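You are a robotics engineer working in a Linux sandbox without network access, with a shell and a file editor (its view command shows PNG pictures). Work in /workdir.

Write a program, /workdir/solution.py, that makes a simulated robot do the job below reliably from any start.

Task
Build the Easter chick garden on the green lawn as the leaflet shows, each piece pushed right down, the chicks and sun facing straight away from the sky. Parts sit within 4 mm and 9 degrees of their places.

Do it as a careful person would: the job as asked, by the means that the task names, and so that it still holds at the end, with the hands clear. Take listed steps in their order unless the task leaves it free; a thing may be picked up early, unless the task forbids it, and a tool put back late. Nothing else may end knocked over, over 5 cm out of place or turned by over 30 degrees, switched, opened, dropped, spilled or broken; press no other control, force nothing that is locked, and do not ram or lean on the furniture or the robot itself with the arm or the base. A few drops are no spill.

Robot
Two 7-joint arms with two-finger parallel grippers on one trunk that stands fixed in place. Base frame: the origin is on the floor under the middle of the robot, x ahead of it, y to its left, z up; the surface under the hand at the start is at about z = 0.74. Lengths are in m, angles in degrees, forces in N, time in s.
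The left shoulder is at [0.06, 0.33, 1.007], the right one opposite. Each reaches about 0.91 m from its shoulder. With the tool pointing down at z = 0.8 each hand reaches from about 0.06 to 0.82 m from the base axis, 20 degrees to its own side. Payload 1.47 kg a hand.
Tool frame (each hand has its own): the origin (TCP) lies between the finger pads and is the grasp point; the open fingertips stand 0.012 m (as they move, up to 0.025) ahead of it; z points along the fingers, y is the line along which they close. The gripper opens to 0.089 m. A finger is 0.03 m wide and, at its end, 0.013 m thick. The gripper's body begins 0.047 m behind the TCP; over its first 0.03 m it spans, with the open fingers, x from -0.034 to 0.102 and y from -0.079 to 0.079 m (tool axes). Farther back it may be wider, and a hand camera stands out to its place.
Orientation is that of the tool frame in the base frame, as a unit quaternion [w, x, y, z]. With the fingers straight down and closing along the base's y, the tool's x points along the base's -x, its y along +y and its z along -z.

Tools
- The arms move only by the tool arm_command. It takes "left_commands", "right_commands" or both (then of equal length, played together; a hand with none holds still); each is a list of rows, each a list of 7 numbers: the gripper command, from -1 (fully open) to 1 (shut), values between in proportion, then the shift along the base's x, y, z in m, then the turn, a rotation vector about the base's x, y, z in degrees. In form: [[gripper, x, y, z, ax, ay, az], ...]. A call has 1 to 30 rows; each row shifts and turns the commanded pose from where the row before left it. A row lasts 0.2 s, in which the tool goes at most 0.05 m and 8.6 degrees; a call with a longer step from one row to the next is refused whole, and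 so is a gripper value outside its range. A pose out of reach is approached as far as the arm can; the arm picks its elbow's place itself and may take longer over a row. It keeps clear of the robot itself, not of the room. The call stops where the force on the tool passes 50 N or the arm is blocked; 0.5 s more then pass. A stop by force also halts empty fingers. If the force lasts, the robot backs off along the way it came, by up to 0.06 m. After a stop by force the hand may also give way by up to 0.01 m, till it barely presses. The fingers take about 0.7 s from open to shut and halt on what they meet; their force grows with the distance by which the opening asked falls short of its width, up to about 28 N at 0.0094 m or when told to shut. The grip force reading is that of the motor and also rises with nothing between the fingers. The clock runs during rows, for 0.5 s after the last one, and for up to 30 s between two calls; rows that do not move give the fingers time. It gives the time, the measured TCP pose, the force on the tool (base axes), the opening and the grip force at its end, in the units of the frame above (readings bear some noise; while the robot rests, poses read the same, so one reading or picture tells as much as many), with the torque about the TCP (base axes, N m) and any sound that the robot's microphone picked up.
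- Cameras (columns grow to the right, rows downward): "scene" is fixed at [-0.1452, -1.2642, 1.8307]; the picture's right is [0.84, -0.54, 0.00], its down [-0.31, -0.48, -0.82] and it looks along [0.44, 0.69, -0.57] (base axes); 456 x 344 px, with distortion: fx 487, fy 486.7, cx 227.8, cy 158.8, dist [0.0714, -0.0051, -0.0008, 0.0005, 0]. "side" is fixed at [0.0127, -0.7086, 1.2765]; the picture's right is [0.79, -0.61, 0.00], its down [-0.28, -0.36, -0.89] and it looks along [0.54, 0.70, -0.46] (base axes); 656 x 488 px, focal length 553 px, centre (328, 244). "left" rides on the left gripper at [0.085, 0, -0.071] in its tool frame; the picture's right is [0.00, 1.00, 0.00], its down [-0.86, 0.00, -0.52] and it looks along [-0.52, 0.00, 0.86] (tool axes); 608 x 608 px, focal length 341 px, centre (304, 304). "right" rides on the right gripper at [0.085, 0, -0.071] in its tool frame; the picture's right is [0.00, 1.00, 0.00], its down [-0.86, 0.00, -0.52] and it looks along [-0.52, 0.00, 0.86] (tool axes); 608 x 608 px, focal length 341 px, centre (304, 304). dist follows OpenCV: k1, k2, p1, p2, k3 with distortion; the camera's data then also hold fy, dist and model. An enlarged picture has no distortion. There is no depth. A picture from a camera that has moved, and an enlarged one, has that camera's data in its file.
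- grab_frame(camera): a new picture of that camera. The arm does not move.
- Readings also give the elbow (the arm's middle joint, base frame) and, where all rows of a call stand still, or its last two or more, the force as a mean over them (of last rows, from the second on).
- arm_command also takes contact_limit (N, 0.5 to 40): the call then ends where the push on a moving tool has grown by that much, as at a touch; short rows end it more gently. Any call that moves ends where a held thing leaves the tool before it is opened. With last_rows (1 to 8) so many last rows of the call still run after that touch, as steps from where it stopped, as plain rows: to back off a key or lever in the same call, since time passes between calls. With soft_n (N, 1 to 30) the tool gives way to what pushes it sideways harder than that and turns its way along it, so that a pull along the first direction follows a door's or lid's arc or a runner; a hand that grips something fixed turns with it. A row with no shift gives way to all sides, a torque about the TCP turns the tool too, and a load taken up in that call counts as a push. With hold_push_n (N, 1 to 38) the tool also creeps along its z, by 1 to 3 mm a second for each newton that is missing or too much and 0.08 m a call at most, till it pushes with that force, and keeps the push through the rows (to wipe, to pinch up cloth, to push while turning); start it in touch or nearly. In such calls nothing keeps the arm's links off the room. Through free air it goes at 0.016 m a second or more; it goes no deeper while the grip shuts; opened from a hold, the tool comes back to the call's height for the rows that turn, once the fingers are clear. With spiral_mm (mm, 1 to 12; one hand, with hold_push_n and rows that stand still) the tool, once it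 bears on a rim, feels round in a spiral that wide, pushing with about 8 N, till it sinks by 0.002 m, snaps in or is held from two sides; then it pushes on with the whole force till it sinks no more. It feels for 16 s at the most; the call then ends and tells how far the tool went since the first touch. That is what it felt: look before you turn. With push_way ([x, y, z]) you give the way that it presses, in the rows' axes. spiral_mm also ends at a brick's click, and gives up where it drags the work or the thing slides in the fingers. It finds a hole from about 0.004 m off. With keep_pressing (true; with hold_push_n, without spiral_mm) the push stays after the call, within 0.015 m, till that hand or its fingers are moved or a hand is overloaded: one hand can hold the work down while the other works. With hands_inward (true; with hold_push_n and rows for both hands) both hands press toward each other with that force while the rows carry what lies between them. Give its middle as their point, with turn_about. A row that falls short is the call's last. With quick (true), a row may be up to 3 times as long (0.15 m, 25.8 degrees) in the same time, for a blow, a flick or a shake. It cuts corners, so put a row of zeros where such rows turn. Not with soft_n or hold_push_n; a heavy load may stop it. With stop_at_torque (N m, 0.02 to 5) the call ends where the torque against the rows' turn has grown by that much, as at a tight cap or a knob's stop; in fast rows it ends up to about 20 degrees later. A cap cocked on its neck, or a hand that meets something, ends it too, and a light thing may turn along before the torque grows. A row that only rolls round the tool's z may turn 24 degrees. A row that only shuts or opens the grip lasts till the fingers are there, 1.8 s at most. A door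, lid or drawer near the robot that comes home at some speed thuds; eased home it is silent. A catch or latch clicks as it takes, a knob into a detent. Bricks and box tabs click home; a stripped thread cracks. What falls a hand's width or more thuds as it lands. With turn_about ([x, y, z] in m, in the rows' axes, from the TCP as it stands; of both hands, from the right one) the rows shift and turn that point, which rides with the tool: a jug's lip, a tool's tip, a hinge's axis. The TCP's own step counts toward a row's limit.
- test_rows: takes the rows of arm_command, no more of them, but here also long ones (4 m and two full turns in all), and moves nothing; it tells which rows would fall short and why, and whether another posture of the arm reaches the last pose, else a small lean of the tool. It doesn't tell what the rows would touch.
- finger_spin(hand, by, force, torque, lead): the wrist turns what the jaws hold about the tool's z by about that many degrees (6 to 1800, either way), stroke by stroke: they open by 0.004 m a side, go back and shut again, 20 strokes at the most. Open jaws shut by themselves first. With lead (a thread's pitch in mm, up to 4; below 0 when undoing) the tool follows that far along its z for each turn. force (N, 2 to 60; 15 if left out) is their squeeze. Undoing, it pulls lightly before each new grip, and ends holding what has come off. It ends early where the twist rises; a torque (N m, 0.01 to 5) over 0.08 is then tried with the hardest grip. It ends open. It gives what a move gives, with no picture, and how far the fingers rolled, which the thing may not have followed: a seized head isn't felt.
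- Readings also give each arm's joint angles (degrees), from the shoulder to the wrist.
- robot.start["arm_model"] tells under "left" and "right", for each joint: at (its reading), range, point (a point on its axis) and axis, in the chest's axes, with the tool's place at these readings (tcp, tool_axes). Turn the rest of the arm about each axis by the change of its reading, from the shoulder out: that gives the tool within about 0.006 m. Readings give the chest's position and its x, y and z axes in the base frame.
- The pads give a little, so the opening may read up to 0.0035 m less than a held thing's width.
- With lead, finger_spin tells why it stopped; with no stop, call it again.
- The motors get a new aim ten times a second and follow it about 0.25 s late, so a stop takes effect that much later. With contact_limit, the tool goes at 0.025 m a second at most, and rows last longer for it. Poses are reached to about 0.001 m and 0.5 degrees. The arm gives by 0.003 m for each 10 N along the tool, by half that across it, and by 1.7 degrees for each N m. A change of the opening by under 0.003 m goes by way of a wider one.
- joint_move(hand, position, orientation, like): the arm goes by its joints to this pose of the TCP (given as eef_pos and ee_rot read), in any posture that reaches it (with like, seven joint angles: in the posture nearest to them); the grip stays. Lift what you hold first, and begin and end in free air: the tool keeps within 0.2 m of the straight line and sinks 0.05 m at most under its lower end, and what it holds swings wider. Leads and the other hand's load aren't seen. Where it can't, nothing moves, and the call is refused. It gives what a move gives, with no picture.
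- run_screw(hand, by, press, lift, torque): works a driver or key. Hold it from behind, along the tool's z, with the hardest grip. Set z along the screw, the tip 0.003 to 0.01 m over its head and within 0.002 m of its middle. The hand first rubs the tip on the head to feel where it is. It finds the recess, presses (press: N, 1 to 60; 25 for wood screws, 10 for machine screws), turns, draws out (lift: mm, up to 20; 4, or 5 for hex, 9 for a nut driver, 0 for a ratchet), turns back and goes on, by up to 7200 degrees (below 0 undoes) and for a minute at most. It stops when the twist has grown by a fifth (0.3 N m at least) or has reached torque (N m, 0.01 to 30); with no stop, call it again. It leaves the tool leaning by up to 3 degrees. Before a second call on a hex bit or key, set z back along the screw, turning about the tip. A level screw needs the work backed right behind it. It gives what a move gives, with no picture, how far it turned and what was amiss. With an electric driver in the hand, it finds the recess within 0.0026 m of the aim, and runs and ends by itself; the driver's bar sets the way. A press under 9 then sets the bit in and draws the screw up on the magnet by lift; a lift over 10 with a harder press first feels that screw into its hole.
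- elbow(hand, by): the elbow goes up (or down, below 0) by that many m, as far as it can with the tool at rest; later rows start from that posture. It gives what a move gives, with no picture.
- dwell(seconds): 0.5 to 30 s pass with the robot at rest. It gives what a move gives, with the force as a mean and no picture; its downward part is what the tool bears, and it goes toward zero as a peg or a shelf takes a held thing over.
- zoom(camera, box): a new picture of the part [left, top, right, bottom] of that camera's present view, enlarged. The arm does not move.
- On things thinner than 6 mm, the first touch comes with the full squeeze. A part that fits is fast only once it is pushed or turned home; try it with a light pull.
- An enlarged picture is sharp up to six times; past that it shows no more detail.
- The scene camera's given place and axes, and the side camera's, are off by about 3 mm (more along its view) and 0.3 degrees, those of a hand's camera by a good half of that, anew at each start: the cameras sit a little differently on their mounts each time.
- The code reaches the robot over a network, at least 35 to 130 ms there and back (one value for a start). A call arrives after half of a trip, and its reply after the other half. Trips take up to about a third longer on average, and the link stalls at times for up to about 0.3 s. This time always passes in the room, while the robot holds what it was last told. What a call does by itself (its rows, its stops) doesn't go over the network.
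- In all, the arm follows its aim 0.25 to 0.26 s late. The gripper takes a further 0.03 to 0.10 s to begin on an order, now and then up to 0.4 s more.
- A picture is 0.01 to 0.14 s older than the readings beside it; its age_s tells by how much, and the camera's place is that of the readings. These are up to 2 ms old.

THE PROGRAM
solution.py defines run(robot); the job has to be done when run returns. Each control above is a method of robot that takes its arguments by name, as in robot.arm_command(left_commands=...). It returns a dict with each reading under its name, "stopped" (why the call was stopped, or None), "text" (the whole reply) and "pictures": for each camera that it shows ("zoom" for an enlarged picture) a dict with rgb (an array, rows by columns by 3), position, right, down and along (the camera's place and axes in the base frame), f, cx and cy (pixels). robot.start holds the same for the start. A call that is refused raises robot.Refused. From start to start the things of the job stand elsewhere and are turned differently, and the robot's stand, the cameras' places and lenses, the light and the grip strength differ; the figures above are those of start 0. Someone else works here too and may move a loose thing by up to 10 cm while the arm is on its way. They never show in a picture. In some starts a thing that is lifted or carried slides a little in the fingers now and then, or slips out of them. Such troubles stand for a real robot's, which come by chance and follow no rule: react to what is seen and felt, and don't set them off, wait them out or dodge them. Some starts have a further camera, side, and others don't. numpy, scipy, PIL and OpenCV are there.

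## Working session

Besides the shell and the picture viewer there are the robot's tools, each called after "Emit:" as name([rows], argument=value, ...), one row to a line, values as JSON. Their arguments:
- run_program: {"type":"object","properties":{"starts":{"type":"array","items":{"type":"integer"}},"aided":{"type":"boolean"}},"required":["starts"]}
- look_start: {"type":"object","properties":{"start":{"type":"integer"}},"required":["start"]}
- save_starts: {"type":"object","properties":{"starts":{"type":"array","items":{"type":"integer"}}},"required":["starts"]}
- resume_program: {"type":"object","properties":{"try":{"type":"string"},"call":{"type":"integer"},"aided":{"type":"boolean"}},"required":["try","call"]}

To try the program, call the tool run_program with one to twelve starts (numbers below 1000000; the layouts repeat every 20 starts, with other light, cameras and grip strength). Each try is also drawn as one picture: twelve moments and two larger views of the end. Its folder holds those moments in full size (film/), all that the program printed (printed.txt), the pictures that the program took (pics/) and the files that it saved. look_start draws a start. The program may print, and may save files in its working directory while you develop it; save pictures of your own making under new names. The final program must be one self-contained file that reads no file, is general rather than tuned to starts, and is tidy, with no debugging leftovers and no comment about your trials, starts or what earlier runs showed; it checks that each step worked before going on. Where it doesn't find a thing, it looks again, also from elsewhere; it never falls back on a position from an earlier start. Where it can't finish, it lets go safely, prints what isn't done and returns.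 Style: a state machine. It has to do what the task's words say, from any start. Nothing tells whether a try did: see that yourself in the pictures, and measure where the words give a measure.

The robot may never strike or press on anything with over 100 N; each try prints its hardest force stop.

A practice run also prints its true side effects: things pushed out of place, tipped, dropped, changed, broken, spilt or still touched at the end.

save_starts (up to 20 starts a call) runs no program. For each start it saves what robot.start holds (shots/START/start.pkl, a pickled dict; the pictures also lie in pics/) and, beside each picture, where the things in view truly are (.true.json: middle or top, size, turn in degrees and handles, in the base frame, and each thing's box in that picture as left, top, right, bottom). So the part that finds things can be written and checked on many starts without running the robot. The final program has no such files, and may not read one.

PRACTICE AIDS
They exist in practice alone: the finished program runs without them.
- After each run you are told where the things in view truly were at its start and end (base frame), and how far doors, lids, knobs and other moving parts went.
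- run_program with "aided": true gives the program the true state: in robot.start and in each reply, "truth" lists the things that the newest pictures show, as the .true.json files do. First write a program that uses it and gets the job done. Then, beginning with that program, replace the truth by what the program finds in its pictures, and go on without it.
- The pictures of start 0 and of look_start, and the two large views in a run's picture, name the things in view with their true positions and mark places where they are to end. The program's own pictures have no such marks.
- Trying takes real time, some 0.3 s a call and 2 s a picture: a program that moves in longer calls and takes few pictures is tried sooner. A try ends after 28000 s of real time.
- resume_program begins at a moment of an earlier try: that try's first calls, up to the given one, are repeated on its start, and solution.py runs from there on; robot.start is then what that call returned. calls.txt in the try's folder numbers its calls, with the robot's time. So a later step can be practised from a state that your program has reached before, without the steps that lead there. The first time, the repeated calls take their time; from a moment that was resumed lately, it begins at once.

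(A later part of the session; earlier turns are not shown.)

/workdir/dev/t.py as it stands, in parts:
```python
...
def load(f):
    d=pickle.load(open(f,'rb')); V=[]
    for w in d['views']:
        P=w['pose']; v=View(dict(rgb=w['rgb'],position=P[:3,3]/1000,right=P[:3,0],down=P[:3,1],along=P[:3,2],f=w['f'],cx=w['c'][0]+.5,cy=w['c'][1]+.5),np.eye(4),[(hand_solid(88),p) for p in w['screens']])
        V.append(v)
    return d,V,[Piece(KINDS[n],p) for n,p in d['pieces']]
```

Emit:
run_program(starts=[40,41], aided=true)

```text
start 40: the program ran to its end; ended at 2468 s after 1074 calls; force stops 0; side effects: none; picture: runs/015_start40/film.png
truly, at the start (base frame, m): sky backdrop middle [0.58, 0.367, 0.822], turned 0.0 degrees; foam sun middle [0.71, 0.215, 0.825], turned -90.0 degrees; picket panel middle [0.655, 0.321, 0.787], turned 0.0 degrees; picket panel middle [0.505, 0.321, 0.787], turned 0.0 degrees; picket panel middle [0.655, 0.276, 0.787], turned 0.0 degrees; picket panel middle [0.505, 0.276, 0.787], turned 0.0 degrees; card wicket middle [0.639, 0.215, 0.787], turned -90.0 degrees; raffia nest middle [0.55, 0.212, 0.772], turned -90.0 degrees; striped egg middle [0.46, 0.212, 0.783], turned -90.0 degrees; foam tulip middle [0.456, -0.405, 0.787], turned -90.0 degrees; foam tulip middle [0.58, -0.405, 0.787], turned -90.0 degrees; foam tulip middle [0.704, -0.405, 0.787], turned -90.0 degrees; foam tulip middle [0.518, -0.405, 0.787], turned -90.0 degrees; foam tulip middle [0.642, -0.405, 0.787], turned -90.0 degrees; chick body middle [0.471, -0.262, 0.783], turned -70.0 degrees; chick head middle [0.466, -0.338, 0.776], turned -120.0 degrees
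truly, at the end (base frame, m): sky backdrop middle [0.647, -0.024, 0.835], turned -90.0 degrees; foam sun middle [0.743, 0.042, 0.752], turned -89.0 degrees; picket panel middle [0.586, -0.143, 0.782], turned 60.0 degrees; picket panel middle [0.448, -0.111, 0.8], turned 90.0 degrees; picket panel middle [0.542, 0.122, 0.8], turned 0.0 degrees; picket panel middle [0.448, 0.065, 0.8], turned -90.0 degrees; card wicket middle [0.448, -0.023, 0.8], turned -90.0 degrees; raffia nest middle [0.525, 0.037, 0.795], turned 5.0 degrees; striped egg middle [0.461, 0.212, 0.783], turned -90.0 degrees; foam tulip middle [0.484, -0.137, 0.8], turned -91.0 degrees; foam tulip middle [0.608, 0.037, 0.8], turned -90.0 degrees; foam tulip middle [0.606, -0.079, 0.8], turned -90.0 degrees; foam tulip middle [0.486, 0.088, 0.8], turned -90.0 degrees; foam tulip middle [0.605, 0.086, 0.8], turned 53.0 degrees; chick body middle [0.542, -0.097, 0.796], turned -113.0 degrees; chick head middle [0.536, -0.095, 0.833], turned -103.0 degrees
: forced
Setback in pick: the left arm fell short
Setback in pick: the left arm fell short
Setback in pick: the left arm fell short
Setback in pick: the left arm fell short
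Setback in pick: the left arm fell short
Setback in carry: forced
Setback in find: the red tulip was not found
Setback in pick: there is no room to grasp the chick body
Setback in pick: there is no room to grasp the chick body
Setback in pick: there is no room to grasp the chick body
Setback in pick: there is no room to grasp the chick body
Setback in carry: forced
Setback in check: the left arm fell short
Setback in recover: the left arm fell short
Setback in pick: the left arm fell short
Setback in pick: the left arm fell short
Setback in pick: the left arm fell short
Setback in pick: the left arm fell short
Setback in pick: the left arm fell short
Setback in insert: the left arm fell short
Setback in insert: the left arm fell short
Setback in insert: the left arm fell short
Setback in insert: the left arm fell short
Setback in insert: the left arm fell short
Setback in insert: the left arm fell short
Setback in insert: the left arm fell short
Setback in insert: the left arm fell short
Setback in insert: the left arm fell short
Not done: the nest at [-4. 50.] on the lawn
Not done: the egg at [-4. 50.] on the lawn
Not done: the sun at [108.  68.] on the lawn
Not done: the chick body at [-72.  -5.] on the lawn
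Not done: the chick body at [  0. -40.] on the lawn
Not done: the chick head at [-72.  -5.] on the lawn
Not done: the chick head at [  0. -40.] on the lawn
Not done: the fence panel at [ 88. -98.] on the lawn
Not done: the fence panel at [148.  -5.] on the lawn
end 2467.8 setbacks ['forced', 'forced', 'the left arm fell short', 'the left arm fell short', 'the left arm fell short', 'the left arm fell short', 'the left arm fell short', 'forced', 'the red tulip was not found', 'there is no room to grasp the chick body', 'there is no room to grasp the chick body', 'there is no room to grasp the chick body', 'there is no room to grasp the chick body', 'forced', 'the left arm fell short', 'the left arm fell short', 'the left arm fell short', 'the left arm fell short', 'the left arm fell short', 'the left arm fell short', 'the left arm fell short', 'the left arm fell short', 'the left arm fell short', 'the left arm fell short', 'the left arm fell short', 'the left arm fell short', 'the left arm fell short', 'the left arm fell short', 'the left arm fell short', 'the left arm fell short']

start 41: the program ran to its end; ended at 2434 s after 862 calls; force stops 0; side effects: none; picture: runs/015_start41/film.png
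truly, at the start (base frame, m): sky backdrop middle [0.58, 0.367, 0.822], turned 0.0 degrees; foam sun middle [0.71, 0.215, 0.825], turned -90.0 degrees; picket panel middle [0.655, 0.321, 0.787], turned 0.0 degrees; picket panel middle [0.505, 0.321, 0.787], turned 0.0 degrees; picket panel middle [0.655, 0.276, 0.787], turned 0.0 degrees; picket panel middle [0.505, 0.276, 0.787], turned 0.0 degrees; card wicket middle [0.639, 0.215, 0.787], turned -90.0 degrees; raffia nest middle [0.55, 0.212, 0.772], turned -90.0 degrees; striped egg middle [0.46, 0.212, 0.783], turned -90.0 degrees; foam tulip middle [0.456, -0.405, 0.787], turned -90.0 degrees; foam tulip middle [0.58, -0.405, 0.787], turned -90.0 degrees; foam tulip middle [0.704, -0.405, 0.787], turned -90.0 degrees; foam tulip middle [0.518, -0.405, 0.787], turned -90.0 degrees; foam tulip middle [0.642, -0.405, 0.787], turned -90.0 degrees; chick body middle [0.471, -0.261, 0.783], turned -70.0 degrees; chick head middle [0.466, -0.337, 0.776], turned -120.0 degrees
truly, at the end (base frame, m): sky backdrop middle [0.647, -0.025, 0.835], turned -90.0 degrees; foam sun middle [0.71, 0.215, 0.825], turned -92.0 degrees; picket panel middle [0.541, -0.171, 0.8], turned 0.0 degrees; picket panel middle [0.446, -0.113, 0.8], turned -90.0 degrees; picket panel middle [0.567, 0.146, 0.773], turned 0.0 degrees; picket panel middle [0.447, 0.063, 0.8], turned 90.0 degrees; card wicket middle [0.639, 0.215, 0.787], turned -90.0 degrees; raffia nest middle [0.595, -0.02, 0.785], turned -90.0 degrees; striped egg middle [0.595, -0.021, 0.81], turned -90.0 degrees; foam tulip middle [0.486, -0.136, 0.8], turned -90.0 degrees; foam tulip middle [0.608, 0.038, 0.8], turned -111.0 degrees; foam tulip middle [0.606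, -0.078, 0.8], turned -89.0 degrees; foam tulip middle [0.486, 0.087, 0.8], turned -90.0 degrees; foam tulip middle [0.606, 0.088, 0.8], turned -90.0 degrees; chick body middle [0.509, -0.057, 0.801], turned 154.0 degrees; chick head middle [0.466, -0.337, 0.776], turned -120.0 degrees
Setback in carry: forced
Setback in carry: forced
Setback in pick: the fingers did not close on the piece as they should
Setback in pick: the left arm fell short
Setback in pick: the left arm fell short
Setback in pick: the left arm fell short
Setback in carry: forced
Setback in pick: there is no room to grasp the chick body
Setback in pick: there is no room to grasp the chick body
Setback in pick: there is no room to grasp the chick body
Setback in pick: there is no room to grasp the chick body
Setback in pick: there is no room to grasp the wicket
Setback in pick: there is no room to grasp the wicket
Setback in pick: there is no room to grasp the wicket
Setback in pick: there is no room to grasp the wicket
Setback in carry: forced
Setback in pick: there is no room to grasp the fence panel
Setback in pick: there is no room to grasp the fence panel
Setback in pick: there is no room to grasp the fence panel
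Setback in carry: forced
Setback in insert: the right arm stopped: stopped in row 3 (right hand): the held thing left the tool; the commanded pose is now the measured one
Not done: the sun at [108.  68.] on the lawn
Not done: the chick body at [72. -5.] on the lawn
Not done: the chick body at [  0. -40.] on the lawn
Not done: the chick head at [72. -5.] on the lawn
Not done: the chick head at [  0. -40.] on the lawn
Not done: the wicket at [  0. -98.] on the lawn
Not done: the fence panel at [-148.   -5.] on the lawn
end 2434.3 setbacks ['forced', 'forced', 'the fingers did not close on the piece as they sho', 'the left arm fell short', 'the left arm fell short', 'the left arm fell short', 'forced', 'there is no room to grasp the chick body', 'there is no room to grasp the chick body', 'there is no room to grasp the chick body', 'there is no room to grasp the chick body', 'there is no room to grasp the wicket', 'there is no room to grasp the wicket', 'there is no room to grasp the wicket', 'there is no room to grasp the wicket', 'forced', 'there is no room to grasp the fence panel', 'there is no room to grasp the fence panel', 'there is no room to grasp the fence panel', 'forced', 'the right arm stopped: stopped in row 3 (right han']
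```

```bash
cd /workdir; grep -v -E "seek|probe|push|level" runs/015_start40/log.txt | cut -c1-260 | head -75
```

```text
    42 #18 lawn left [545.5 -24.9 780.5] [ 0.1  0.1 -0. ] [ 0.4  0.9 -0.9] [-0.   0.1 -0.1] 0.06 7
    79 #34 lawn right [544.9 -24.8 781.9] [ 0.   0.1 -0. ] [ 1.3 -1.  -0.2] [0.1 0.2 0. ] 0.06 7
    79 #34 found 20 [('sky', 581, 368, 768, 0), ('chick bod', 670, -262, 770, -80), ('chick bod', 570, -262, 769, -126), ('chick bod', 470, -262, 768, -70), ('chick hea', 570, -340, 769, -75), ('chick hea', 470, -340, 769, -120), ('chick hea', 670, -340, 769, 
    79 #34 == nest [-4. 50.  0.]  0
   121 #38 pick left cost 2.97 0.45 heading 89.84 lean 0.0 Grip(point=(0, 0, 15), axis=array([-1.,  0.,  0.]), width=50) False seen True [-0.2 -1.2  0. ] 0.47
   129 #43 gap 50.5 force [-0.6, 0.5, 0.1]
   135 #45 FORCED DROP nest 0.42 [570.4 113.5 966.9]
   138 #47 SETBACK carry forced
   139 #48 gap 0.0 at [570.3 113.5 966.8]
   139 #48 == nest [-4. 50.  0.] lost 1
   192 #67 found [565.2 160.  779.6] up [ 0.   0.6 -0.8] front [-1.  0. -0.] 0.5 true [-0.2 -1.  -1.6] yaw -157 tilt 139
   192 #67 == nest [-4. 50.  0.]  1.5
   216 #72 pick left cost 236.7 13.62 heading 89.84 lean 15.0 Grip(point=(0, 0, 13), axis=array([0., 1., 0.]), width=50) True seen True [-0.2 -0.2 -0. ] 0.46
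   225 #76   ground False -2.7 3.09 [0.2, 0.3, 0.7]
   226 #77   backed -3.09 [-0.6, 0.1, -0.3]
   228 #79 gap 52.9 force [-0.5, 0.3, 0.6]
   231 #80 carry put_down [1000.0, inf, inf, inf] True
   248 #86 == nest [-4. 50.  0.] lost 2.5
   260 #90 short left [494.6  12.2 976.1] [-72.    9.   39.2] [ -73.9    0.1 -163.9] [22.2, 64.8, -11.1, 19.8, 31.3, 122.7, 40.5]
   261 #91 short left [494.6  12.2 976.1] [-70.9   9.1  38.7] [ -73.3    0.1 -163.1] [22.6, 62.9, -9.9, 23.2, 29.4, 121.4, 39.1]
   263 #93 short left [557.6 -28.  976.1] [-58.8 -21.8  36. ] [-38.  -13.8 -85.4] [22.4, 63.1, -7.4, 22.7, 26.9, 121.4, 39.1]
   264 #94 short left [557.6 -28.  976.1] [-59.2 -20.8  36. ] [-37.7 -13.8 -84.4] [22.4, 62.6, -6.4, 23.5, 25.5, 121.2, 38.2]
   296 #106 found [550.9  28.3 814. ] up [ 0.3  0.3 -0.9] front [0.9 0.3 0.4] 0.52 true [ 10.1   6.7 -19. ] yaw 22 tilt 44
   296 #106 == nest [-4. 50.  0.]  3.0
   338 #111 pick left cost 212.16 0.45 heading 49.85 lean 35.01 Grip(point=(0, 0, 13), axis=array([-0.9,  0.5,  0. ]), width=50) False seen True [ 0.6 -0.7 -0. ] 0.42
   346 #116 gap 50.7 force [0.4, 0.0, 0.0]
   349 #117 carry put_down [1000.0, inf, inf, inf] True
   367 #123 == nest [-4. 50.  0.] lost 4.0
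   380 #127 short left [493.2  12.1 976.1] [-61.3   7.6  37.5] [ -70.    -1.5 -158.1] [24.1, 65.4, -10.7, 18.4, 28.0, 124.5, 35.1]
   381 #128 short left [493.2  12.1 976.1] [-58.6   9.3  37.3] [ -68.3   -2.  -154.9] [25.2, 63.2, -10.3, 22.3, 25.6, 123.5, 31.0]
   382 #130 short left [556.1 -28.1 976.1] [-57.7  -8.9  37. ] [-33.3 -13.9 -76.3] [23.7, 60.7, -0.5, 26.4, 16.7, 121.1, 31.4]
   383 #131 short left [556.1 -28.1 976.1] [-56.5  -7.8  36.4] [-32.4 -13.5 -74.6] [24.1, 63.0, 0.0, 22.1, 15.7, 123.0, 30.3]
   417 #145 found [477.8  46.  803.8] up [ 0.8  0.1 -0.6] front [0.5 0.5 0.7] 0.38 true [ 8.2 -2.  -8.8] yaw -50 tilt 44
   417 #145 == nest [-4. 50.  0.]  4.5
   442 #149 pick left cost 208.82 2.8 heading 183.99 lean 25.5 Grip(point=(0, 0, 13), axis=array([-0.9, -0.5,  0. ]), width=50) False seen True [-0.3 -0.2  0. ] 0.22
   453 #158 gap 21.5 force [-0.7, 0.0, 2.5]
   457 #159 carry put_down [1000.0, inf, inf, inf] True
   475 #165 == nest [-4. 50.  0.] lost 5.5
   528 #184 found [521.7  22.5 807.6] up [ 0.1  0.7 -0.7] front [ 0.8 -0.6 -0.4] 0.63 true [  1.3  13.5 -12.6] yaw -105 tilt 44
   528 #184 == sun [108.  68.   0.]  0
   550 #189 pick left cost 14.59 0.0 heading 90.53 lean 45.0 Grip(point=(0, 0, 102), axis=(0, 1, 0), width=8) False seen True [ 0.5 -0.6 -0. ] 0.83
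   558 #195 gap 8.2 force [-0.6, -0.6, 0.0]
   564 #197 FORCED DROP sun 0.49 [ 664.4   51.8 1049.4]
   566 #199 SETBACK carry forced
   568 #200 gap 0.0 at [ 664.4   51.9 1049.4]
   568 #200 == sun [108.  68.   0.] lost 1
   602 #210 short left [690.   27.8 953.3] [13.5 56.6 -3.9] [ 42.5  -0.  160.8] [23.3, 62.4, -24.0, 23.6, 31.5, 106.2, 44.5]
   603 #211 short left [690.   27.8 953.3] [14.5 57.  -3.3] [ 42.7   0.1 161.8] [23.9, 61.7, -24.4, 25.2, 31.4, 105.8, 43.3]
   607 #214 found [743.5  42.5 751.6] up [ 1.   0.  -0.1] front [-0.1  0.  -1. ] 0.57 true [-1.5 -0.5  0.4] yaw 178 tilt 97
   607 #214 == sun [108.  68.   0.]  1.5
   629 #217 short left [714.8  40.2 953.9] [ 15.5 -49.5   5.8] [  1.3 -22.2 -87.6] [18.0, 66.5, -14.8, 17.4, 24.8, 93.9, 102.9]
   630 #218 short left [714.8  40.2 953.9] [ 14.6 -49.7   5.5] [  1.3 -22.2 -86.6] [17.9, 66.4, -14.7, 17.4, 24.8, 94.2, 101.9]
   630 #218 SETBACK pick the left arm fell short
   630 #218 == sun [108.  68.   0.]  2.5
   639 #219 short left [714.8  40.2 953.9] [ 13.3 -50.    6.3] [  1.7 -22.  -85.1] [18.5, 65.2, -14.9, 19.8, 24.4, 93.4, 100.2]
   640 #220 short left [714.8  40.2 953.9] [ 11.7 -50.    6.6] [  2.  -21.7 -84.1] [19.0, 64.5, -15.1, 21.1, 24.0, 93.3, 99.1]
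   640 #220 SETBACK pick the left arm fell short
   640 #220 == sun [108.  68.   0.]  3.5
   649 #221 short left [714.8  40.2 953.9] [ 10.6 -49.    5. ] [  2.  -21.5 -82.3] [19.0, 62.0, -10.9, 25.4, 19.6, 91.4, 98.0]
   650 #222 short left [714.8  40.2 953.9] [  9.1 -48.3   5. ] [  2.2 -21.2 -80.8] [19.3, 61.6, -11.1, 26.1, 19.2, 91.2, 96.5]
   650 #222 SETBACK pick the left arm fell short
   650 #222 == sun [108.  68.   0.]  4.5
   660 #223 short left [714.8  40.2 953.9] [  8.1 -47.8   4.6] [  2.3 -20.7 -79.3] [19.2, 62.4, -10.3, 24.4, 18.2, 92.1, 95.6]
   660 #224 short left [714.8  40.2 953.9] [  6.3 -47.4   4.8] [  2.5 -21.  -78.5] [19.2, 61.8, -9.7, 25.5, 17.6, 91.9, 94.8]
   660 #224 SETBACK pick the left arm fell short
   660 #224 == sun [108.  68.   0.]  5.5
   670 #225 short left [714.8  40.2 953.9] [  4.7 -45.    3.4] [  2.7 -20.1 -75.4] [19.3, 64.2, -9.6, 20.7, 16.7, 94.2, 92.9]
   671 #226 short left [714.8  40.2 953.9] [  2.3 -45.5   4. ] [  3.2 -19.6 -72.7] [19.7, 64.4, -9.8, 20.4, 15.9, 94.8, 90.7]
   671 #226 SETBACK pick the left arm fell short
   671 #226 == sky [ 0. 98.  0.]  0
   676 #228 pick left cost 7.25 0.0 heading 179.88 lean 35.0 Grip(point=(0, 0, 108), axis=(0, 1, 0), width=5) False seen True [0. 1. 0.] 0.74
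   684 #234 gap 5.0 force [-0.6, -1.6, -0.7]
   688 #235 carry insert [1000.0, 4.5] False
   716 #251 check sky 2 [-1.2  0.7 -0.3] [-0.2 -0.4  0. ] 0.89 true [-1.4 -0.6  0.7] yaw 0 tilt 0
   716 #251 == red tulip [-112.   60.    0.]  0
```

```bash
cd /workdir; grep -v -E "probe|push|level|short| gap |seek" runs/015_start40/log.txt | cut -c1-200 | sed -n '52,400p' | grep -v -E "== |carry insert .*False|pick (left|right) cost .* False seen True" | cut -c1-170
```

```text
   944 #341 pick left cost 269.77 10.94 heading 119.25 lean 17.19 Grip(point=(0, 0, 42), axis=array([-1. ,  0.3,  0. ]), width=22) True seen True [ 0.2 -0.2 -0. ] 0.29
   954 #347   ground True 4.49 0.57 [0.9, 1.7, 1.7]
   955 #348   backed 4.11 [0.7, 0.0, 1.9]
   960 #351 carry put_down [1000.0, inf, inf, inf] True
  1028 #375 found [ 561.5 -101.5  799.8] up [-1.   0.1 -0.3] front [ 0.2 -0.6 -0.8] 0.4 true [  1.5   2.5 -10.8] yaw -31 tilt 81
  1054 #379 pick right cost 50.59 4.55 heading -186.46 lean 55.14 Grip(point=(0, 0, 42), axis=array([-0.9,  0.5,  0. ]), width=22) True seen True [0.2 0.2 0. ] 0.38
  1062 #384   ground True 0.51 0.34 [-0.9, 0.7, -0.3]
  1063 #385   backed -0.03 [-0.2, 0.5, -0.3]
  1068 #388 carry insert [1000.0, 10.7] True
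  1103 #406 check red tulip 2 [ 0.2 -0.3 -0.2] [ 2.8  1.5 -0. ] 0.59 true [ 0.4 -0.5 -0.8] yaw 145 tilt 3
  1151 #430 check purple tulip 2 [ 0.1 -0.3 -0.4] [-0.4  0.2 -0. ] 0.52 true [ 0.3  0.  -0.5] yaw 0 tilt 0
  1192 #452 check pink tulip 2 [-0.1 -0.1 -0.4] [-0.4 -0.4  0. ] 0.36 true [ 0.1 -0.4 -0.5] yaw 1 tilt 0
  1238 #480 check purple tulip 2 [-0.1 -0.1 -0.4] [ 0.6 -0.  -0. ] 0.38 true [ 0.4 -0.3 -0.5] yaw 0 tilt 0
  1276 #501 check red tulip 2 [ 0.5 -0.2 -0.5] [ 2.4  1.  -0. ] 0.67 true [ 0.2 -0.4 -0.2] yaw 0 tilt 3
  1276 #501 SETBACK pick there is no room to grasp the chick body
  1332 #520 found [ 571.3 -262.9  784.9] up [-0. -0.  1.] front [-0.8  0.6 -0. ] 0.82 true [-100.3    0.9   -1.9] yaw 55 tilt 0
  1332 #520 SETBACK pick there is no room to grasp the chick body
  1387 #538 found [ 571.4 -262.8  785. ] up [-0. -0.  1.] front [-0.8  0.6 -0. ] 0.85 true [-100.4    0.8   -2. ] yaw 55 tilt 0
  1387 #538 SETBACK pick there is no room to grasp the chick body
  1442 #556 found [ 571.3 -262.6  785.1] up [-0. -0.  1.] front [-0.8  0.6 -0. ] 0.83 true [-100.3    0.6   -2.1] yaw 55 tilt 0
  1442 #556 SETBACK pick there is no room to grasp the chick body
  1498 #574 found [ 571.4 -262.5  784.8] up [-0. -0.  1.] front [-0.8  0.6 -0. ] 0.81 true [-100.4    0.5   -1.8] yaw 55 tilt 0
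  1552 #598 check chick body 2 [-0.4 -0.5 -1.2] [-0.2 -0.4  0.1] 0.67 true [-0.1 -0.7  0.1] yaw -0 tilt 0
  1568 #607 carry restore [1000.0, 76.1, 49.9, inf] False
  1605 #628 carry restore [1000.0, 69.2, 49.4, inf] False
  1644 #653 carry restore [1000.0, 75.0, 49.4, inf] False
  1689 #681 carry restore [1000.0, 74.2, 49.3, inf] False
  1723 #701 carry restore [1000.0, 71.5, 49.3, inf] False
  1756 #720 carry restore [1000.0, 75.3, 49.3, inf] False
  1809 #749 check chick head 2 [ 0.1  1.  -1. ] [0.6 0.3 0.1] 0.64 true [-0.9  0.  -0.2] yaw -0 tilt 0
  1838 #761 FORCED DROP wicket 0.23 [589.5 161.2 998.4]
  1841 #763 SETBACK carry forced
  1901 #784 found [590.3 153.2 795. ] up [ 0.  -0.7  0.7] front [-1. -0.  0.] 0.94 true [-0.3 -0.2 -0. ] yaw -0 tilt 42
  1937 #794 carry insert [1000.0, 12.3] True
  1975 #815 check wicket 2 [ 0.2 -0.5 -1. ] [0.2 0.3 0.2] 0.8 true [0.1 0.2 1.1] yaw -0 tilt 0
  2016 #836 check fence panel 2 [ 1.7 -0.2  1.1] [-0.5  0.9  0.1] 0.67 true [-0.5  1.9 -1.1] yaw -0 tilt 0
  2127 #902 check fence panel 2 [ 0.5  1.  -1.8] [ 0.1 -0.1 -0.3] 0.63 true [-0.1 -2.   1.7] yaw 0 tilt 3
  2152 #917 carry insert [1000.0, 1.6] True
  2169 #926 carry restore [1000.0, 46.8] True
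  2177 #930 carry restore [1000.0, 47.3] False
  2225 #956 carry insert [1000.0, 1.6] True
  2241 #965 carry restore [1000.0, 46.8] True
  2248 #969 carry restore [1000.0, 47.3] False
  2294 #993 carry insert [1000.0, 1.6] True
  2311 #1002 carry restore [1000.0, 46.8] True
  2319 #1006 carry restore [1000.0, 47.3] False
  2363 #1027 carry insert [1000.0, 1.6] True
  2380 #1036 carry restore [1000.0, 46.8] True
  2388 #1040 carry restore [1000.0, 47.3] False
```

```bash
cd /workdir; python - <<'EOF'
import pickle
T=pickle.load(open('runs/015_start40/trace.pkl','rb'))
for i in (89,90): print(i,T[i][0],len(T[i][1].get('left_commands',[])),T[i][2]['stopped'],T[i][2]['text'][:600],'\n')
EOF
grep -v -E "probe|push|level|short|seek" runs/015_start41/log.txt | grep -v -E "== |carry insert .*False|pick (left|right) cost .* False seen True|^ +[0-9]+ #[0-9]+ (check|gap)" | cut -c1-170 | sed -n '4,200p'
```

```text
89 arm_command 6 None clock: 260.3
left_eef_pos: [0.5693, 0.0415, 0.9569]
left_ee_rot: [0.038, 0.95, 0.123, -0.286]
left_ft_force: [-0.5, 1.3, 0.0]
left_torque: [0.0, -0.02, 0.03]
left_finger_gap: 0.0889
left_grip_force: 0.1
left_joint angles: [22.2, 64.8, -11.1, 19.8, 31.3, 122.7, 40.5]
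left_elbow: [0.3302, 0.2308, 1.0862]
left hand out of reach, approached as far as the arm can: row 1 (row 1: the arm is stretched; short by 0.003 m and 6.0 degrees)
right_eef_pos: [0.4016, -0.379, 1.0356]
right_ee_rot: [-0.001, 0.5, 0.866, 0.0]
right_ft_force: [-0.8, 0.4, -1.2]
right_torque: [0.0, 0.04, -0.01]
right_finger_gap: 0.0 

90 arm_command 29 None clock: 261.2
left_eef_pos: [0.5681, 0.0413, 0.9571]
left_ee_rot: [0.037, 0.951, 0.115, -0.285]
left_ft_force: [0.6, 0.3, -0.8]
left_torque: [-0.04, 0.01, 0.0]
left_finger_gap: 0.0889
left_grip_force: 0.0
left_joint angles: [22.6, 62.9, -9.9, 23.2, 29.4, 121.4, 39.1]
left_elbow: [0.3242, 0.2304, 1.0941]
left hand out of reach, approached as far as the arm can: row 1 (row 1: the arm is stretched; short by 0.002 m and 6.0 degrees)
right_eef_pos: [0.4016, -0.379, 1.0355]
right_ee_rot: [-0.001, 0.5, 0.866, 0.0]
right_ft_force: [-0.3, 0.4, 0.0]
right_torque: [0.01, 0.01, 0.01]
right_finger_gap: 0.08 

   135 #45 FORCED DROP nest 0.74 [581.8  39.2 967.9]
   138 #47 SETBACK carry forced
   188 #63 found [580.3  38.2 798.6] up [-0.1 -0.   1. ] front [ 0.2 -1.  -0. ] 0.72 true [-0.3  0.8  0.4] yaw -99 tilt 0
   292 #114 FORCED DROP sun -0.26 [709.7 224.6 923.4]
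   295 #116 SETBACK carry forced
   336 #132 found [710.6 206.  913.9] up [ 0.   0.2 -1. ] front [ 1.  -0.1 -0. ] 0.33 true [ -0.6   9.  -88.9] yaw 176 tilt 0
   386 #141 SETBACK pick the fingers did not close on the piece as they should
   425 #162 found [710.3 237.8 902.8] up [-0.  -0.6 -0.8] front [ 1. -0. -0.] 0.4 true [ -0.3 -22.8 -77.8] yaw -179 tilt 0
   849 #331 FORCED DROP chick body 0.51 [ 500.8 -178.1  976.3]
   852 #333 SETBACK carry forced
   911 #353 found [ 501.4 -179.8  815.7] up [ 0.6  0.8 -0.1] front [ 0.7 -0.5 -0.4] 0.36 true [ 4.6  1.8 -5.7] yaw -163 tilt 0
   970 #364 carry put_down [1000.0, inf, inf, inf] True
  1050 #390 found [497.7 -46.5 805.1] up [ 0.3  0.9 -0. ] front [ 0.9 -0.3 -0. ] 0.76 true [ 0.3 -0.5 -1.1] yaw 151 tilt 90
  1098 #398 carry restore [1000.0, inf, 79.9, inf] True
  1107 #402 held [-3.4 -0.9  0.4] [ 0.4 -0.6  1.7] 0.8 gap 43.0
  1107 #402 carry put_down [1000.0, inf, inf, inf] False
  1182 #426 found [507.7 -60.8 802. ] up [-0.7 -0.2  0.6] front [-0.2  1.   0.2] 0.7 true [ 0.3  0.8 -1. ] yaw -6 tilt 50
  1240 #437 carry restore [1000.0, inf, 72.4, inf] True
  1249 #441 held [-1.8 -4.4  3. ] [-4.   5.8 -1.2] 0.85 gap 46.0
  1249 #441 carry put_down [1000.0, inf, inf, inf] False
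  1322 #465 found [507.7 -58.1 802.1] up [-0.8  0.1  0.6] front [0.3 1.  0.2] 0.73 true [ 0.3  0.1 -1.1] yaw -6 tilt 50
  1322 #465 SETBACK pick there is no room to grasp the chick body
  1377 #483 found [ 671.9 -261.3  785.1] up [-0.  0.  1.] front [-1.  -0.2 -0. ] 0.82 true [-163.9  203.3   15.9] yaw -126 tilt 50
  1377 #483 SETBACK pick there is no room to grasp the chick body
  1434 #501 found [ 671.7 -261.3  785.1] up [-0.  0.  1.] front [-1.  -0.2 -0. ] 0.81 true [-163.7  203.3   15.9] yaw -126 tilt 50
  1434 #501 SETBACK pick there is no room to grasp the chick body
  1489 #519 found [ 671.9 -261.1  785. ] up [-0.  0.  1.] front [-1.  -0.2  0. ] 0.79 true [-163.9  203.1   16. ] yaw -126 tilt 50
  1489 #519 SETBACK pick there is no room to grasp the chick body
  1546 #537 found [ 672.  -261.3  785.1] up [-0.  0.  1.] front [-1.  -0.2 -0. ] 0.82 true [-164.   203.3   15.9] yaw -126 tilt 50
  1598 #558 SETBACK pick there is no room to grasp the wicket
  1647 #580 found [638.7 214.6 786.7] up [-0.  0.  1.] front [ 1. -0.  0.] 0.94 true [0.3 0.4 0.3] yaw -180 tilt 2
  1647 #580 SETBACK pick there is no room to grasp the wicket
  1700 #598 found [638.6 214.7 786.8] up [-0. -0.  1.] front [ 1. -0.  0.] 0.93 true [0.4 0.3 0.2] yaw -180 tilt 2
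  1700 #598 SETBACK pick there is no room to grasp the wicket
  1752 #616 found [638.7 214.7 786.8] up [-0.  0.  1.] front [ 1. -0.  0.] 0.93 true [0.3 0.3 0.2] yaw -180 tilt 2
  1752 #616 SETBACK pick there is no room to grasp the wicket
  1806 #634 found [638.6 214.7 786.9] up [-0.  0.  1.] front [ 1. -0.  0.] 0.94 true [0.4 0.3 0.1] yaw -180 tilt 2
  1929 #690 FORCED DROP fence panel 0.76 [563.1 158.6 998.8]
  1931 #692 SETBACK carry forced
  1989 #712 found [566.7 144.9 772. ] up [-0.  -0.7  0.7] front [-0.  -0.7 -0.7] 0.79 true [0.3 0.1 1. ] yaw 0 tilt 46
  1989 #712 SETBACK pick there is no room to grasp the fence panel
  2050 #730 found [566.5 145.  772. ] up [-0.  -0.7  0.7] front [0.  0.7 0.7] 0.78 true [ 0.5 -0.   1. ] yaw -180 tilt 46
  2050 #730 SETBACK pick there is no room to grasp the fence panel
  2112 #748 found [566.7 144.9 771.9] up [-0.  -0.7  0.7] front [0.  0.7 0.7] 0.77 true [0.3 0.1 1.1] yaw -180 tilt 46
  2112 #748 SETBACK pick there is no room to grasp the fence panel
  2174 #766 found [566.6 144.9 772.1] up [-0.  -0.7  0.7] front [0.  0.7 0.7] 0.78 true [0.4 0.1 0.9] yaw -180 tilt 46
  2211 #776 FORCED DROP fence panel 0.87 [ 548.4 -110.   997.9]
  2214 #778 SETBACK carry forced
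  2280 #798 found [557.  -97.2 809.2] up [0.1 0.6 0.8] front [-0.2 -0.8  0.6] 0.81 true [-0.   0.2 -0.2] yaw -0 tilt 39
  2322 #810 carry insert [1000.0, 1.1] True
  2330 #814 held [-1.3  0.  -1.1] [-0.   0.1 -0. ] 0.88 gap 2.8
  2350 #823 SETBACK insert the right arm stopped: stopped in row 3 (right hand): the held thing left the tool; the commanded pose is now the measured one
```

```bash
cd /workdir && ls && ls src dev runs && wc -l src/* && cat build.sh && cat src/p1.py src/p2.py
```

```text
__pycache__
an1.py
an2.py
an3.py
an4.py
best4.pkl
build.sh
dev
lib0.py
lib1.py
mont.py
old
pics
pp.sh
runs
shots
solution.py
src
start0
sv.py
sv2.py
v
dev:
base.py
cal.py
cal2.py
checks.py
col.py
e1.py
e2.py
fake.py
m2.py
m3.py
mock.py
models.py
names.py
own.py
shape.py
slides.py
t.py
t1.py
t2.py
t3.py
t4.py
t5.py
t6.py
track.py

runs:
002_start0
003_start4
004_start4
005_start4
006_start4
007_start4
008_start4
009_start4
010_start20
010_start21
010_start22
010_start23
011_start24
011_start25
012_start26
012_start27
013_start28
013_start29
013_start30
013_start31
013_start32
013_start33
013_start34
013_start35
013_start36
013_start37
013_start38
013_start39
014_start40
014_start41
015_start40
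015_start41

src:
dbg.py
force.py
p1.py
p2.py
p3.py
p4.py
p5.py
p6.py
p7.py
   49 src/dbg.py
   18 src/force.py
   97 src/p1.py
  221 src/p2.py
  276 src/p3.py
  157 src/p4.py
  248 src/p5.py
  176 src/p6.py
  436 src/p7.py
 1678 total
cd /workdir && cat src/p[1-9].py src/dbg.py > solution.py
if [ -n "$1" ]; then echo "DROP = dict($1)" >> solution.py; cat src/force.py >> solution.py; fi
python -m py_compile solution.py && wc -l solution.py
"""Builds the Easter chick garden.

Lengths are in mm, angles in degrees, and a pose is a 4 x 4 matrix in the base frame.
"""
import itertools
from collections import namedtuple
from contextlib import suppress
from dataclasses import dataclass
from functools import cached_property, lru_cache
from operator import itemgetter

import cv2
import numpy as np
from numpy.linalg import inv, norm
from scipy import ndimage
from scipy.optimize import least_squares
from scipy.spatial import ConvexHull, cKDTree
from scipy.spatial.transform import Rotation

first = itemgetter(0)


# ---------------------------------------------------------------- poses

def shift(x=0, y=0, z=0):
    pose = np.eye(4)
    pose[:3, 3] = x, y, z
    return pose


def spin(vector):
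    pose = np.eye(4)
    pose[:3, :3] = Rotation.from_rotvec(vector, degrees=True).as_matrix()
    return pose


def turn(axis, angle):
    return spin(np.eye(3)['xyz'.index(axis)] * angle)


def twist(six):
    return shift(*six[:3]) @ spin(six[3:6])


def moved(pose, offsets):
    """The pose, shifted by each of the offsets."""
    poses = np.repeat(pose[None], len(offsets), axis=0)
    poses[:, :3, 3] += offsets
    return poses


def rotvec(pose):
    return Rotation.from_matrix(pose[:3, :3]).as_rotvec(degrees=True)


def apply(pose, points):
    return np.asarray(points) @ pose[:3, :3].T + pose[:3, 3]


def unit(vectors):
    return vectors / norm(vectors, axis=-1, keepdims=True)


def wrap(angle, period=360):
    return (angle + period / 2) % period - period / 2


def yaw_of(pose):
    """The turn about z that is left when the lean is taken out."""
    return np.degrees(np.arctan2(pose[1, 0] - pose[0, 1], pose[0, 0] + pose[1, 1]))


def lean_of(pose):
    return np.degrees(np.arccos(np.clip(pose[2, 2], -1, 1)))


def swing(pose, point, start, end):
    """The pose, turned about one of its points so that its direction start comes to lie along end."""
    start = pose[:3, :3] @ start
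    axis = np.cross(start, end)
    angle = np.degrees(np.arctan2(norm(axis), start @ end))
    pivot = shift(*apply(pose, point))
    return pivot @ spin(axis * angle / (norm(axis) + 1e-12)) @ inv(pivot) @ pose


def upright(pose, point):
    return swing(pose, point, (0, 0, 1), (0, 0, 1))


def span(half, step):
    return np.arange(-int(half / step), int(half / step) + 1) * step


def grid(xs, ys, zs):
    return np.array(list(itertools.product(xs, ys, zs)), float)


# ---------------------------------------------------------------- the kit

PLAIN = ''   # the colour of parts that pictures are not asked about


class Solid:
    """A thing made of convex parts, each given as (colour, corners)."""

    def __init__(self, parts):
        hulls = [ConvexHull(corners) for _, corners in parts]
        faces = [np.unique(hull.equations.round(6), axis=0) for hull in hulls]
        self.colours = np.array([colour for colour, _ in parts])
        self.parts = [hull.points[hull.vertices] for hull in hulls]
        self.corners = np.vstack(self.parts)
        self.low, self.high = self.corners.min(0), self.corners.max(0)
        self.middle, self.radius = (self.low + self.high) / 2, norm(self.high - self.low) / 2
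        self.faces = np.vstack(faces)
        self.first_face = np.cumsum([0] + [len(f) for f in faces[:-1]])
        self.hulls = hulls

    def cast(self, pose, eye, rays):
        """How far each ray (row) goes till it meets each part (column)."""
        slope = rays @ pose[:3, :3] @ self.faces[:, :3].T
        reach = -(self.faces @ np.r_[apply(inv(pose), eye), 1]) / (slope + 1e-12)
        enter = np.maximum.reduceat(np.where(slope < 0, reach, 0), self.first_face, axis=1)
        leave = np.minimum.reduceat(np.where(slope >= 0, reach, np.inf), self.first_face, axis=1)
        return np.where(enter < leave, enter, np.inf)

    @cached_property
    def skin(self):
        """Points spread over the outer surface, as {colour: (points, normals)}."""
        dice, skin = np.random.default_rng(0), {}
        for colour in sorted(set(self.colours)):
            hulls = [hull for hull, c in zip(self.hulls, self.colours) if c == colour]
            facets = np.vstack([hull.points[hull.simplices] for hull in hulls])
            normals = np.vstack([hull.equations[:, :3] for hull in hulls])
            area = norm(np.cross(facets[:, 1] - facets[:, 0], facets[:, 2] - facets[:, 0]), axis=1)
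            drawn = dice.choice(len(area), 2000, p=area / area.sum())
            points = np.einsum('nk,nkd->nd', dice.dirichlet((1, 1, 1), 2000), facets[drawn])
            depth = (points + .01 * normals[drawn]) @ self.faces[:, :3].T + self.faces[:, 3]
            outer = np.maximum.reduceat(depth, self.first_face, axis=1).min(1) > 0
            skin[colour] = points[outer], normals[drawn][outer]
        return skin

    @cached_property
    def cloud(self):
        """The outer surface, thinned to a point every few mm."""
        points = np.vstack([self.corners] + [points for points, _ in self.skin.values()])
        return points[np.unique((points / 4).round(), axis=0, return_index=True)[1]]


def lathe(*profile, sides=20):
    angles = np.arange(sides) * 2 * np.pi / sides
    return np.array([(r * np.cos(a), r * np.sin(a), z) for z, r in profile for a in angles])


def ball(centre, radius, lowest=-90):
    angles = np.radians(np.linspace(lowest, 90, 9))
    return lathe(*zip(radius * np.sin(angles), radius * np.cos(angles))) + centre


def peg(depth, top=1):
    return lathe((-depth, 1.7), (2.5 - depth, 3), (top, 3), sides=12)


def plate(outline, faces):
    return np.array([(x, y, z) for x, z in outline for y in faces], float)


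def picket(x, half, top, taper, blunt, faces):
    return plate([(x + side * dx, z) for side in (-1, 1)
                  for dx, z in ((half, 1), (half, top - taper), (blunt, top))], faces)


def pair(colour, corners):
    return [(colour, np.array(corners) * (side, 1, 1)) for side in (-1, 1)]


Grip = namedtuple('Grip', 'point axis width')   # where the fingers close, along what, and on how much
THIN = 10                                       # what is thinner lies flat against the pads


def across(height, width, angles=range(0, 180, 15)):
    """Grips across a piece's upright axis, turned by these angles from y."""
    return [Grip((0, 0, height), turn('z', angle)[:3, 1], width) for angle in angles]


def through(height, width):
    """Grips from all sides on a ball whose middle is at that height."""
    ups = np.linspace(0, 1, 80, endpoint=False)
    angles = np.arange(80) * np.pi * (3 - 5 ** .5)
    axes = np.c_[np.sqrt(1 - ups ** 2) * np.cos(angles), np.sqrt(1 - ups ** 2) * np.sin(angles), ups]
    return [Grip((0, 0, height), axis, width) for axis in axes]


def on_faces(thickness, *spots):
    return [Grip((x, 0, z), (0, 1, 0), thickness) for x, z in spots]


@dataclass(eq=False)
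class Kind:
    """A sort of piece. Its origin lies where it is seated; z is up and it faces along -y."""
    name: str
    solid: Solid
    grips: list             # for a piece that stands in a hole or slot
    spare_grips: list       # for one that does not
    period: int = 0         # turn after which it looks the same; 0 if round
    flat: bool = False      # stands on a tab in a slot, not on a peg

    @property
    def depth(self):
        return -self.solid.low[2]

    @property
    def colour(self):
        return self.solid.colours[0]

    @property
    def core(self):
        """The middle of what has its main colour."""
        return self.solid.skin[self.colour][0].mean(0)


def tulip(colour):
    blossom = lathe((28, 3), (31, 8.5), (37, 11.2), (46, 11.2), (54, 9.5))
    solid = Solid([(colour, blossom), ('green', peg(16, 29))])
    return Kind(colour + ' tulip', solid, across(43.5, 22), across(42, 22))


RED, PURPLE, PINK = tulip('red'), tulip('purple'), tulip('pink')
NEST = Kind('nest', Solid([
    ('raffia', lathe((0, 16), (4, 22), (8, 25.5), (17, 25.5), (21, 23.5))),
    ('wood', peg(14))]), across(15, 50), across(13, 50))
EGG = Kind('egg', Solid([
    ('blue', lathe((0, 8), (4, 11.5), (9, 14), (15, 15), (22, 14.4), (28, 12.8), (33, 10.2),
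                   (37, 6.8), (39.3, 3.5), (40.2, 0))),
    ('wood', peg(9.7))]), across(25, 30), across(18, 30))
SUN = Kind('sun', Solid([
    ('gold', apply(shift(z=100) @ turn('x', 90), lathe((-4, 19.5), (4, 19.5)))),
    *[('gold', apply(shift(z=100) @ turn('y', angle), plate([(-4, 18), (4, 18), (0, 28.5)], (-1, 1))))
      for angle in range(0, 360, 30)],
    ('green', lathe((0, 11), (3, 11), (7, 9), (10, 4))),
    ('wood', peg(14, 82))]), on_faces(8, (0, 102)), on_faces(8, (0, 102)) + across(45, 6), 180)
SKY = Kind('sky', Solid([
    ('blue', grid((-125, 125), (-2.5, 2.5), (-16, 124))),
    ('green', grid((-125, 125), (-2.55, -2.5), (-16, 11))),
    (PLAIN, grid((-125, 125), (-2.55, -2.5), (11, 21)))]), on_faces(5, (0, 108)),
    on_faces(5, (0, 108), (-70, 108), (70, 108), (-110, 54), (110, 54), (0, 0)), 360, True)
BODY = Kind('chick body', Solid([
    ('yellow', lathe((0, 12), (4, 16.3), (10, 19.5), (18, 20.7), (26, 19.8), (33, 17.2),
                     (39, 13), (44.3, 7.8))),
    *pair('yellow', [(x, y, z) for x in (21, 23)
                     for y, z in ((-9.5, 20), (-6, 27), (2, 29.5), (19, 20), (-2, 12.5), (-7, 14))]),
    ('yellow', [(x, y, z) for x in (-2, 2) for y, z in ((16, 20), (16, 29), (30, 34.5), (30, 32))]),
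    *pair('orange', [(x, y, z) for z in (0, 2) for x, y in ((6.5, -10), (11.3, -21), (18.7, -23))]),
    *pair('orange', [(x, y, z) for z in (0, 2) for x, y in ((6.5, -10), (11.3, -21), (6.5, -26.5))]),
    ('wood', peg(13.7))]), across(23.5, 46, [90]), across(20, 46, [90]) + through(20, 43), 360)
HEAD = Kind('chick head', Solid([
    ('yellow', ball((0, 0, 13.3), 15.9, -57)),
    ('orange', [(-4.8, -14.5, 12.3), (4.8, -14.5, 12.3), (0, -14.5, 7.5), (0, -14.5, 17.1),
                (0, -25.5, 12.3)]),
    *pair(PLAIN, ball((7.4, -11, 20.3), 3.4)),
    ('wood', peg(13))]), across(16.5, 31, [75, 90, 105]), through(13.3, 31), 360)
WICKET = Kind('wicket', Solid([
    *[('pink', picket(x, 5, top, 4, 2, (-1.5, 1.5))) for x, top in ((-18, 47), (-6, 55), (6, 55), (18, 47))],
    ('pink', grid((-23, 23), (-1.5, 1.5), (-16, 1)))]), on_faces(3, (0, 45)),
    on_faces(3, (0, 45), (-12, 20), (12, 20), (0, -5)) + across(2, 46, [90]), 180, True)
PANEL = Kind('fence panel', Solid([
    *[(colour, picket(x, 6, 55, 8, 0, faces)) for x in np.linspace(-49, 49, 6)
      for colour, faces in (('light', (-1.5, -1.4)), ('light', (1.4, 1.5)), ('dark', (-1.4, 1.4)))],
    *[('light', grid((-49, 49), (-1.5, 1.5), rail)) for rail in ((11, 18), (31, 38))],
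    (PLAIN, grid((-55, 55), (-1.5, 1.5), (-16, 1)))]), on_faces(3, (0, 43.5)),
    on_faces(3, (0, 43.5), (-39, 43.5), (39, 43.5), (-44, 24), (44, 24), (0, -5))
    + [Grip((x, 0, 19.5), (0, 0, 1), 71) for x in (-39.2, 0, 39.2)], 180, True)

# The leaflet, step by step: piece, its place in the lawn's frame (the sky is toward +y), its turn.
LEAFLET = [
    (NEST, (-4, 50, 0), 0), (EGG, (-4, 50, 13.5), 0), (SUN, (108, 68, 0), 0), (SKY, (0, 98, 0), 0),
    (RED, (-112, 60, 0), 0), (PURPLE, (-62, 62, 0), 0), (PINK, (55, 60, 0), 0),
    (PURPLE, (-112, -60, 0), 0), (RED, (112, -60, 0), 0),
    (BODY, (-72, -5, 0), 0), (BODY, (72, -5, 0), 0), (BODY, (0, -40, 0), 0),
    (HEAD, (-72, -5, 44.3), 0), (HEAD, (72, -5, 44.3), 0), (HEAD, (0, -40, 44.3), 0),
    (WICKET, (0, -98, 0), 0), (PANEL, (-88, -98, 0), 0), (PANEL, (88, -98, 0), 0),
    (PANEL, (-148, -5, 0), 90), (PANEL, (148, -5, 0), 90)]
HOLES = np.array([place for kind, place, _ in LEAFLET if not kind.flat and place[2] == 0], float)
LAWN_SIZE = np.array([320, 220])
TABLE_HEIGHT, LAWN_HEIGHT, TRAY_HEIGHT = 740, 40, 27


# ---------------------------------------------------------------- the hands

def fingertip(gap):
    """How far the fingertips stand ahead of the tool's origin."""
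    return np.interp(gap, (30, 50, 70, 89), (25, 23.5, 19.5, 12))


@lru_cache(maxsize=None)
def hand_boxes(gap):
    """The gripper and wrist as boxes in the tool frame, each (low corner, high corner)."""
    half, tip = gap / 2, fingertip(gap)
    fingers = [((-16, half, tip - 39), (16, half + 6.5, tip)),
               ((-8, half, tip - 39), (8, half + 13, tip - 6)),
               ((-14, half, -47), (14, half + 32, tip - 39)),
               ((-7, 50, -88), (7, 87, -42))]
    boxes = [np.sort(np.array(box) * (1, side, 1), axis=0) for box in fingers for side in (-1, 1)]
    return np.array(boxes + [((-26, -50, -150), (26, 50, -47)), ((-38, -50, -260), (38, 50, -75)),
                             ((-57, -30, -119), (-32, 30, -82)), ((30, -13, -99), (111, 13, -65)),
                             ((-110, -110, -300), (110, 110, -200))])


@lru_cache(maxsize=None)
def hand_corners(gap):
    return np.vstack([grid(*box.T) for box in hand_boxes(gap)])


@lru_cache(maxsize=None)
def hand_solid(gap, boxes=9):
    """The first so many boxes of the gripper: two are the pads, nine may stand in a camera's way."""
    return Solid([(PLAIN, grid(*box.T)) for box in hand_boxes(gap)[:boxes]])
```

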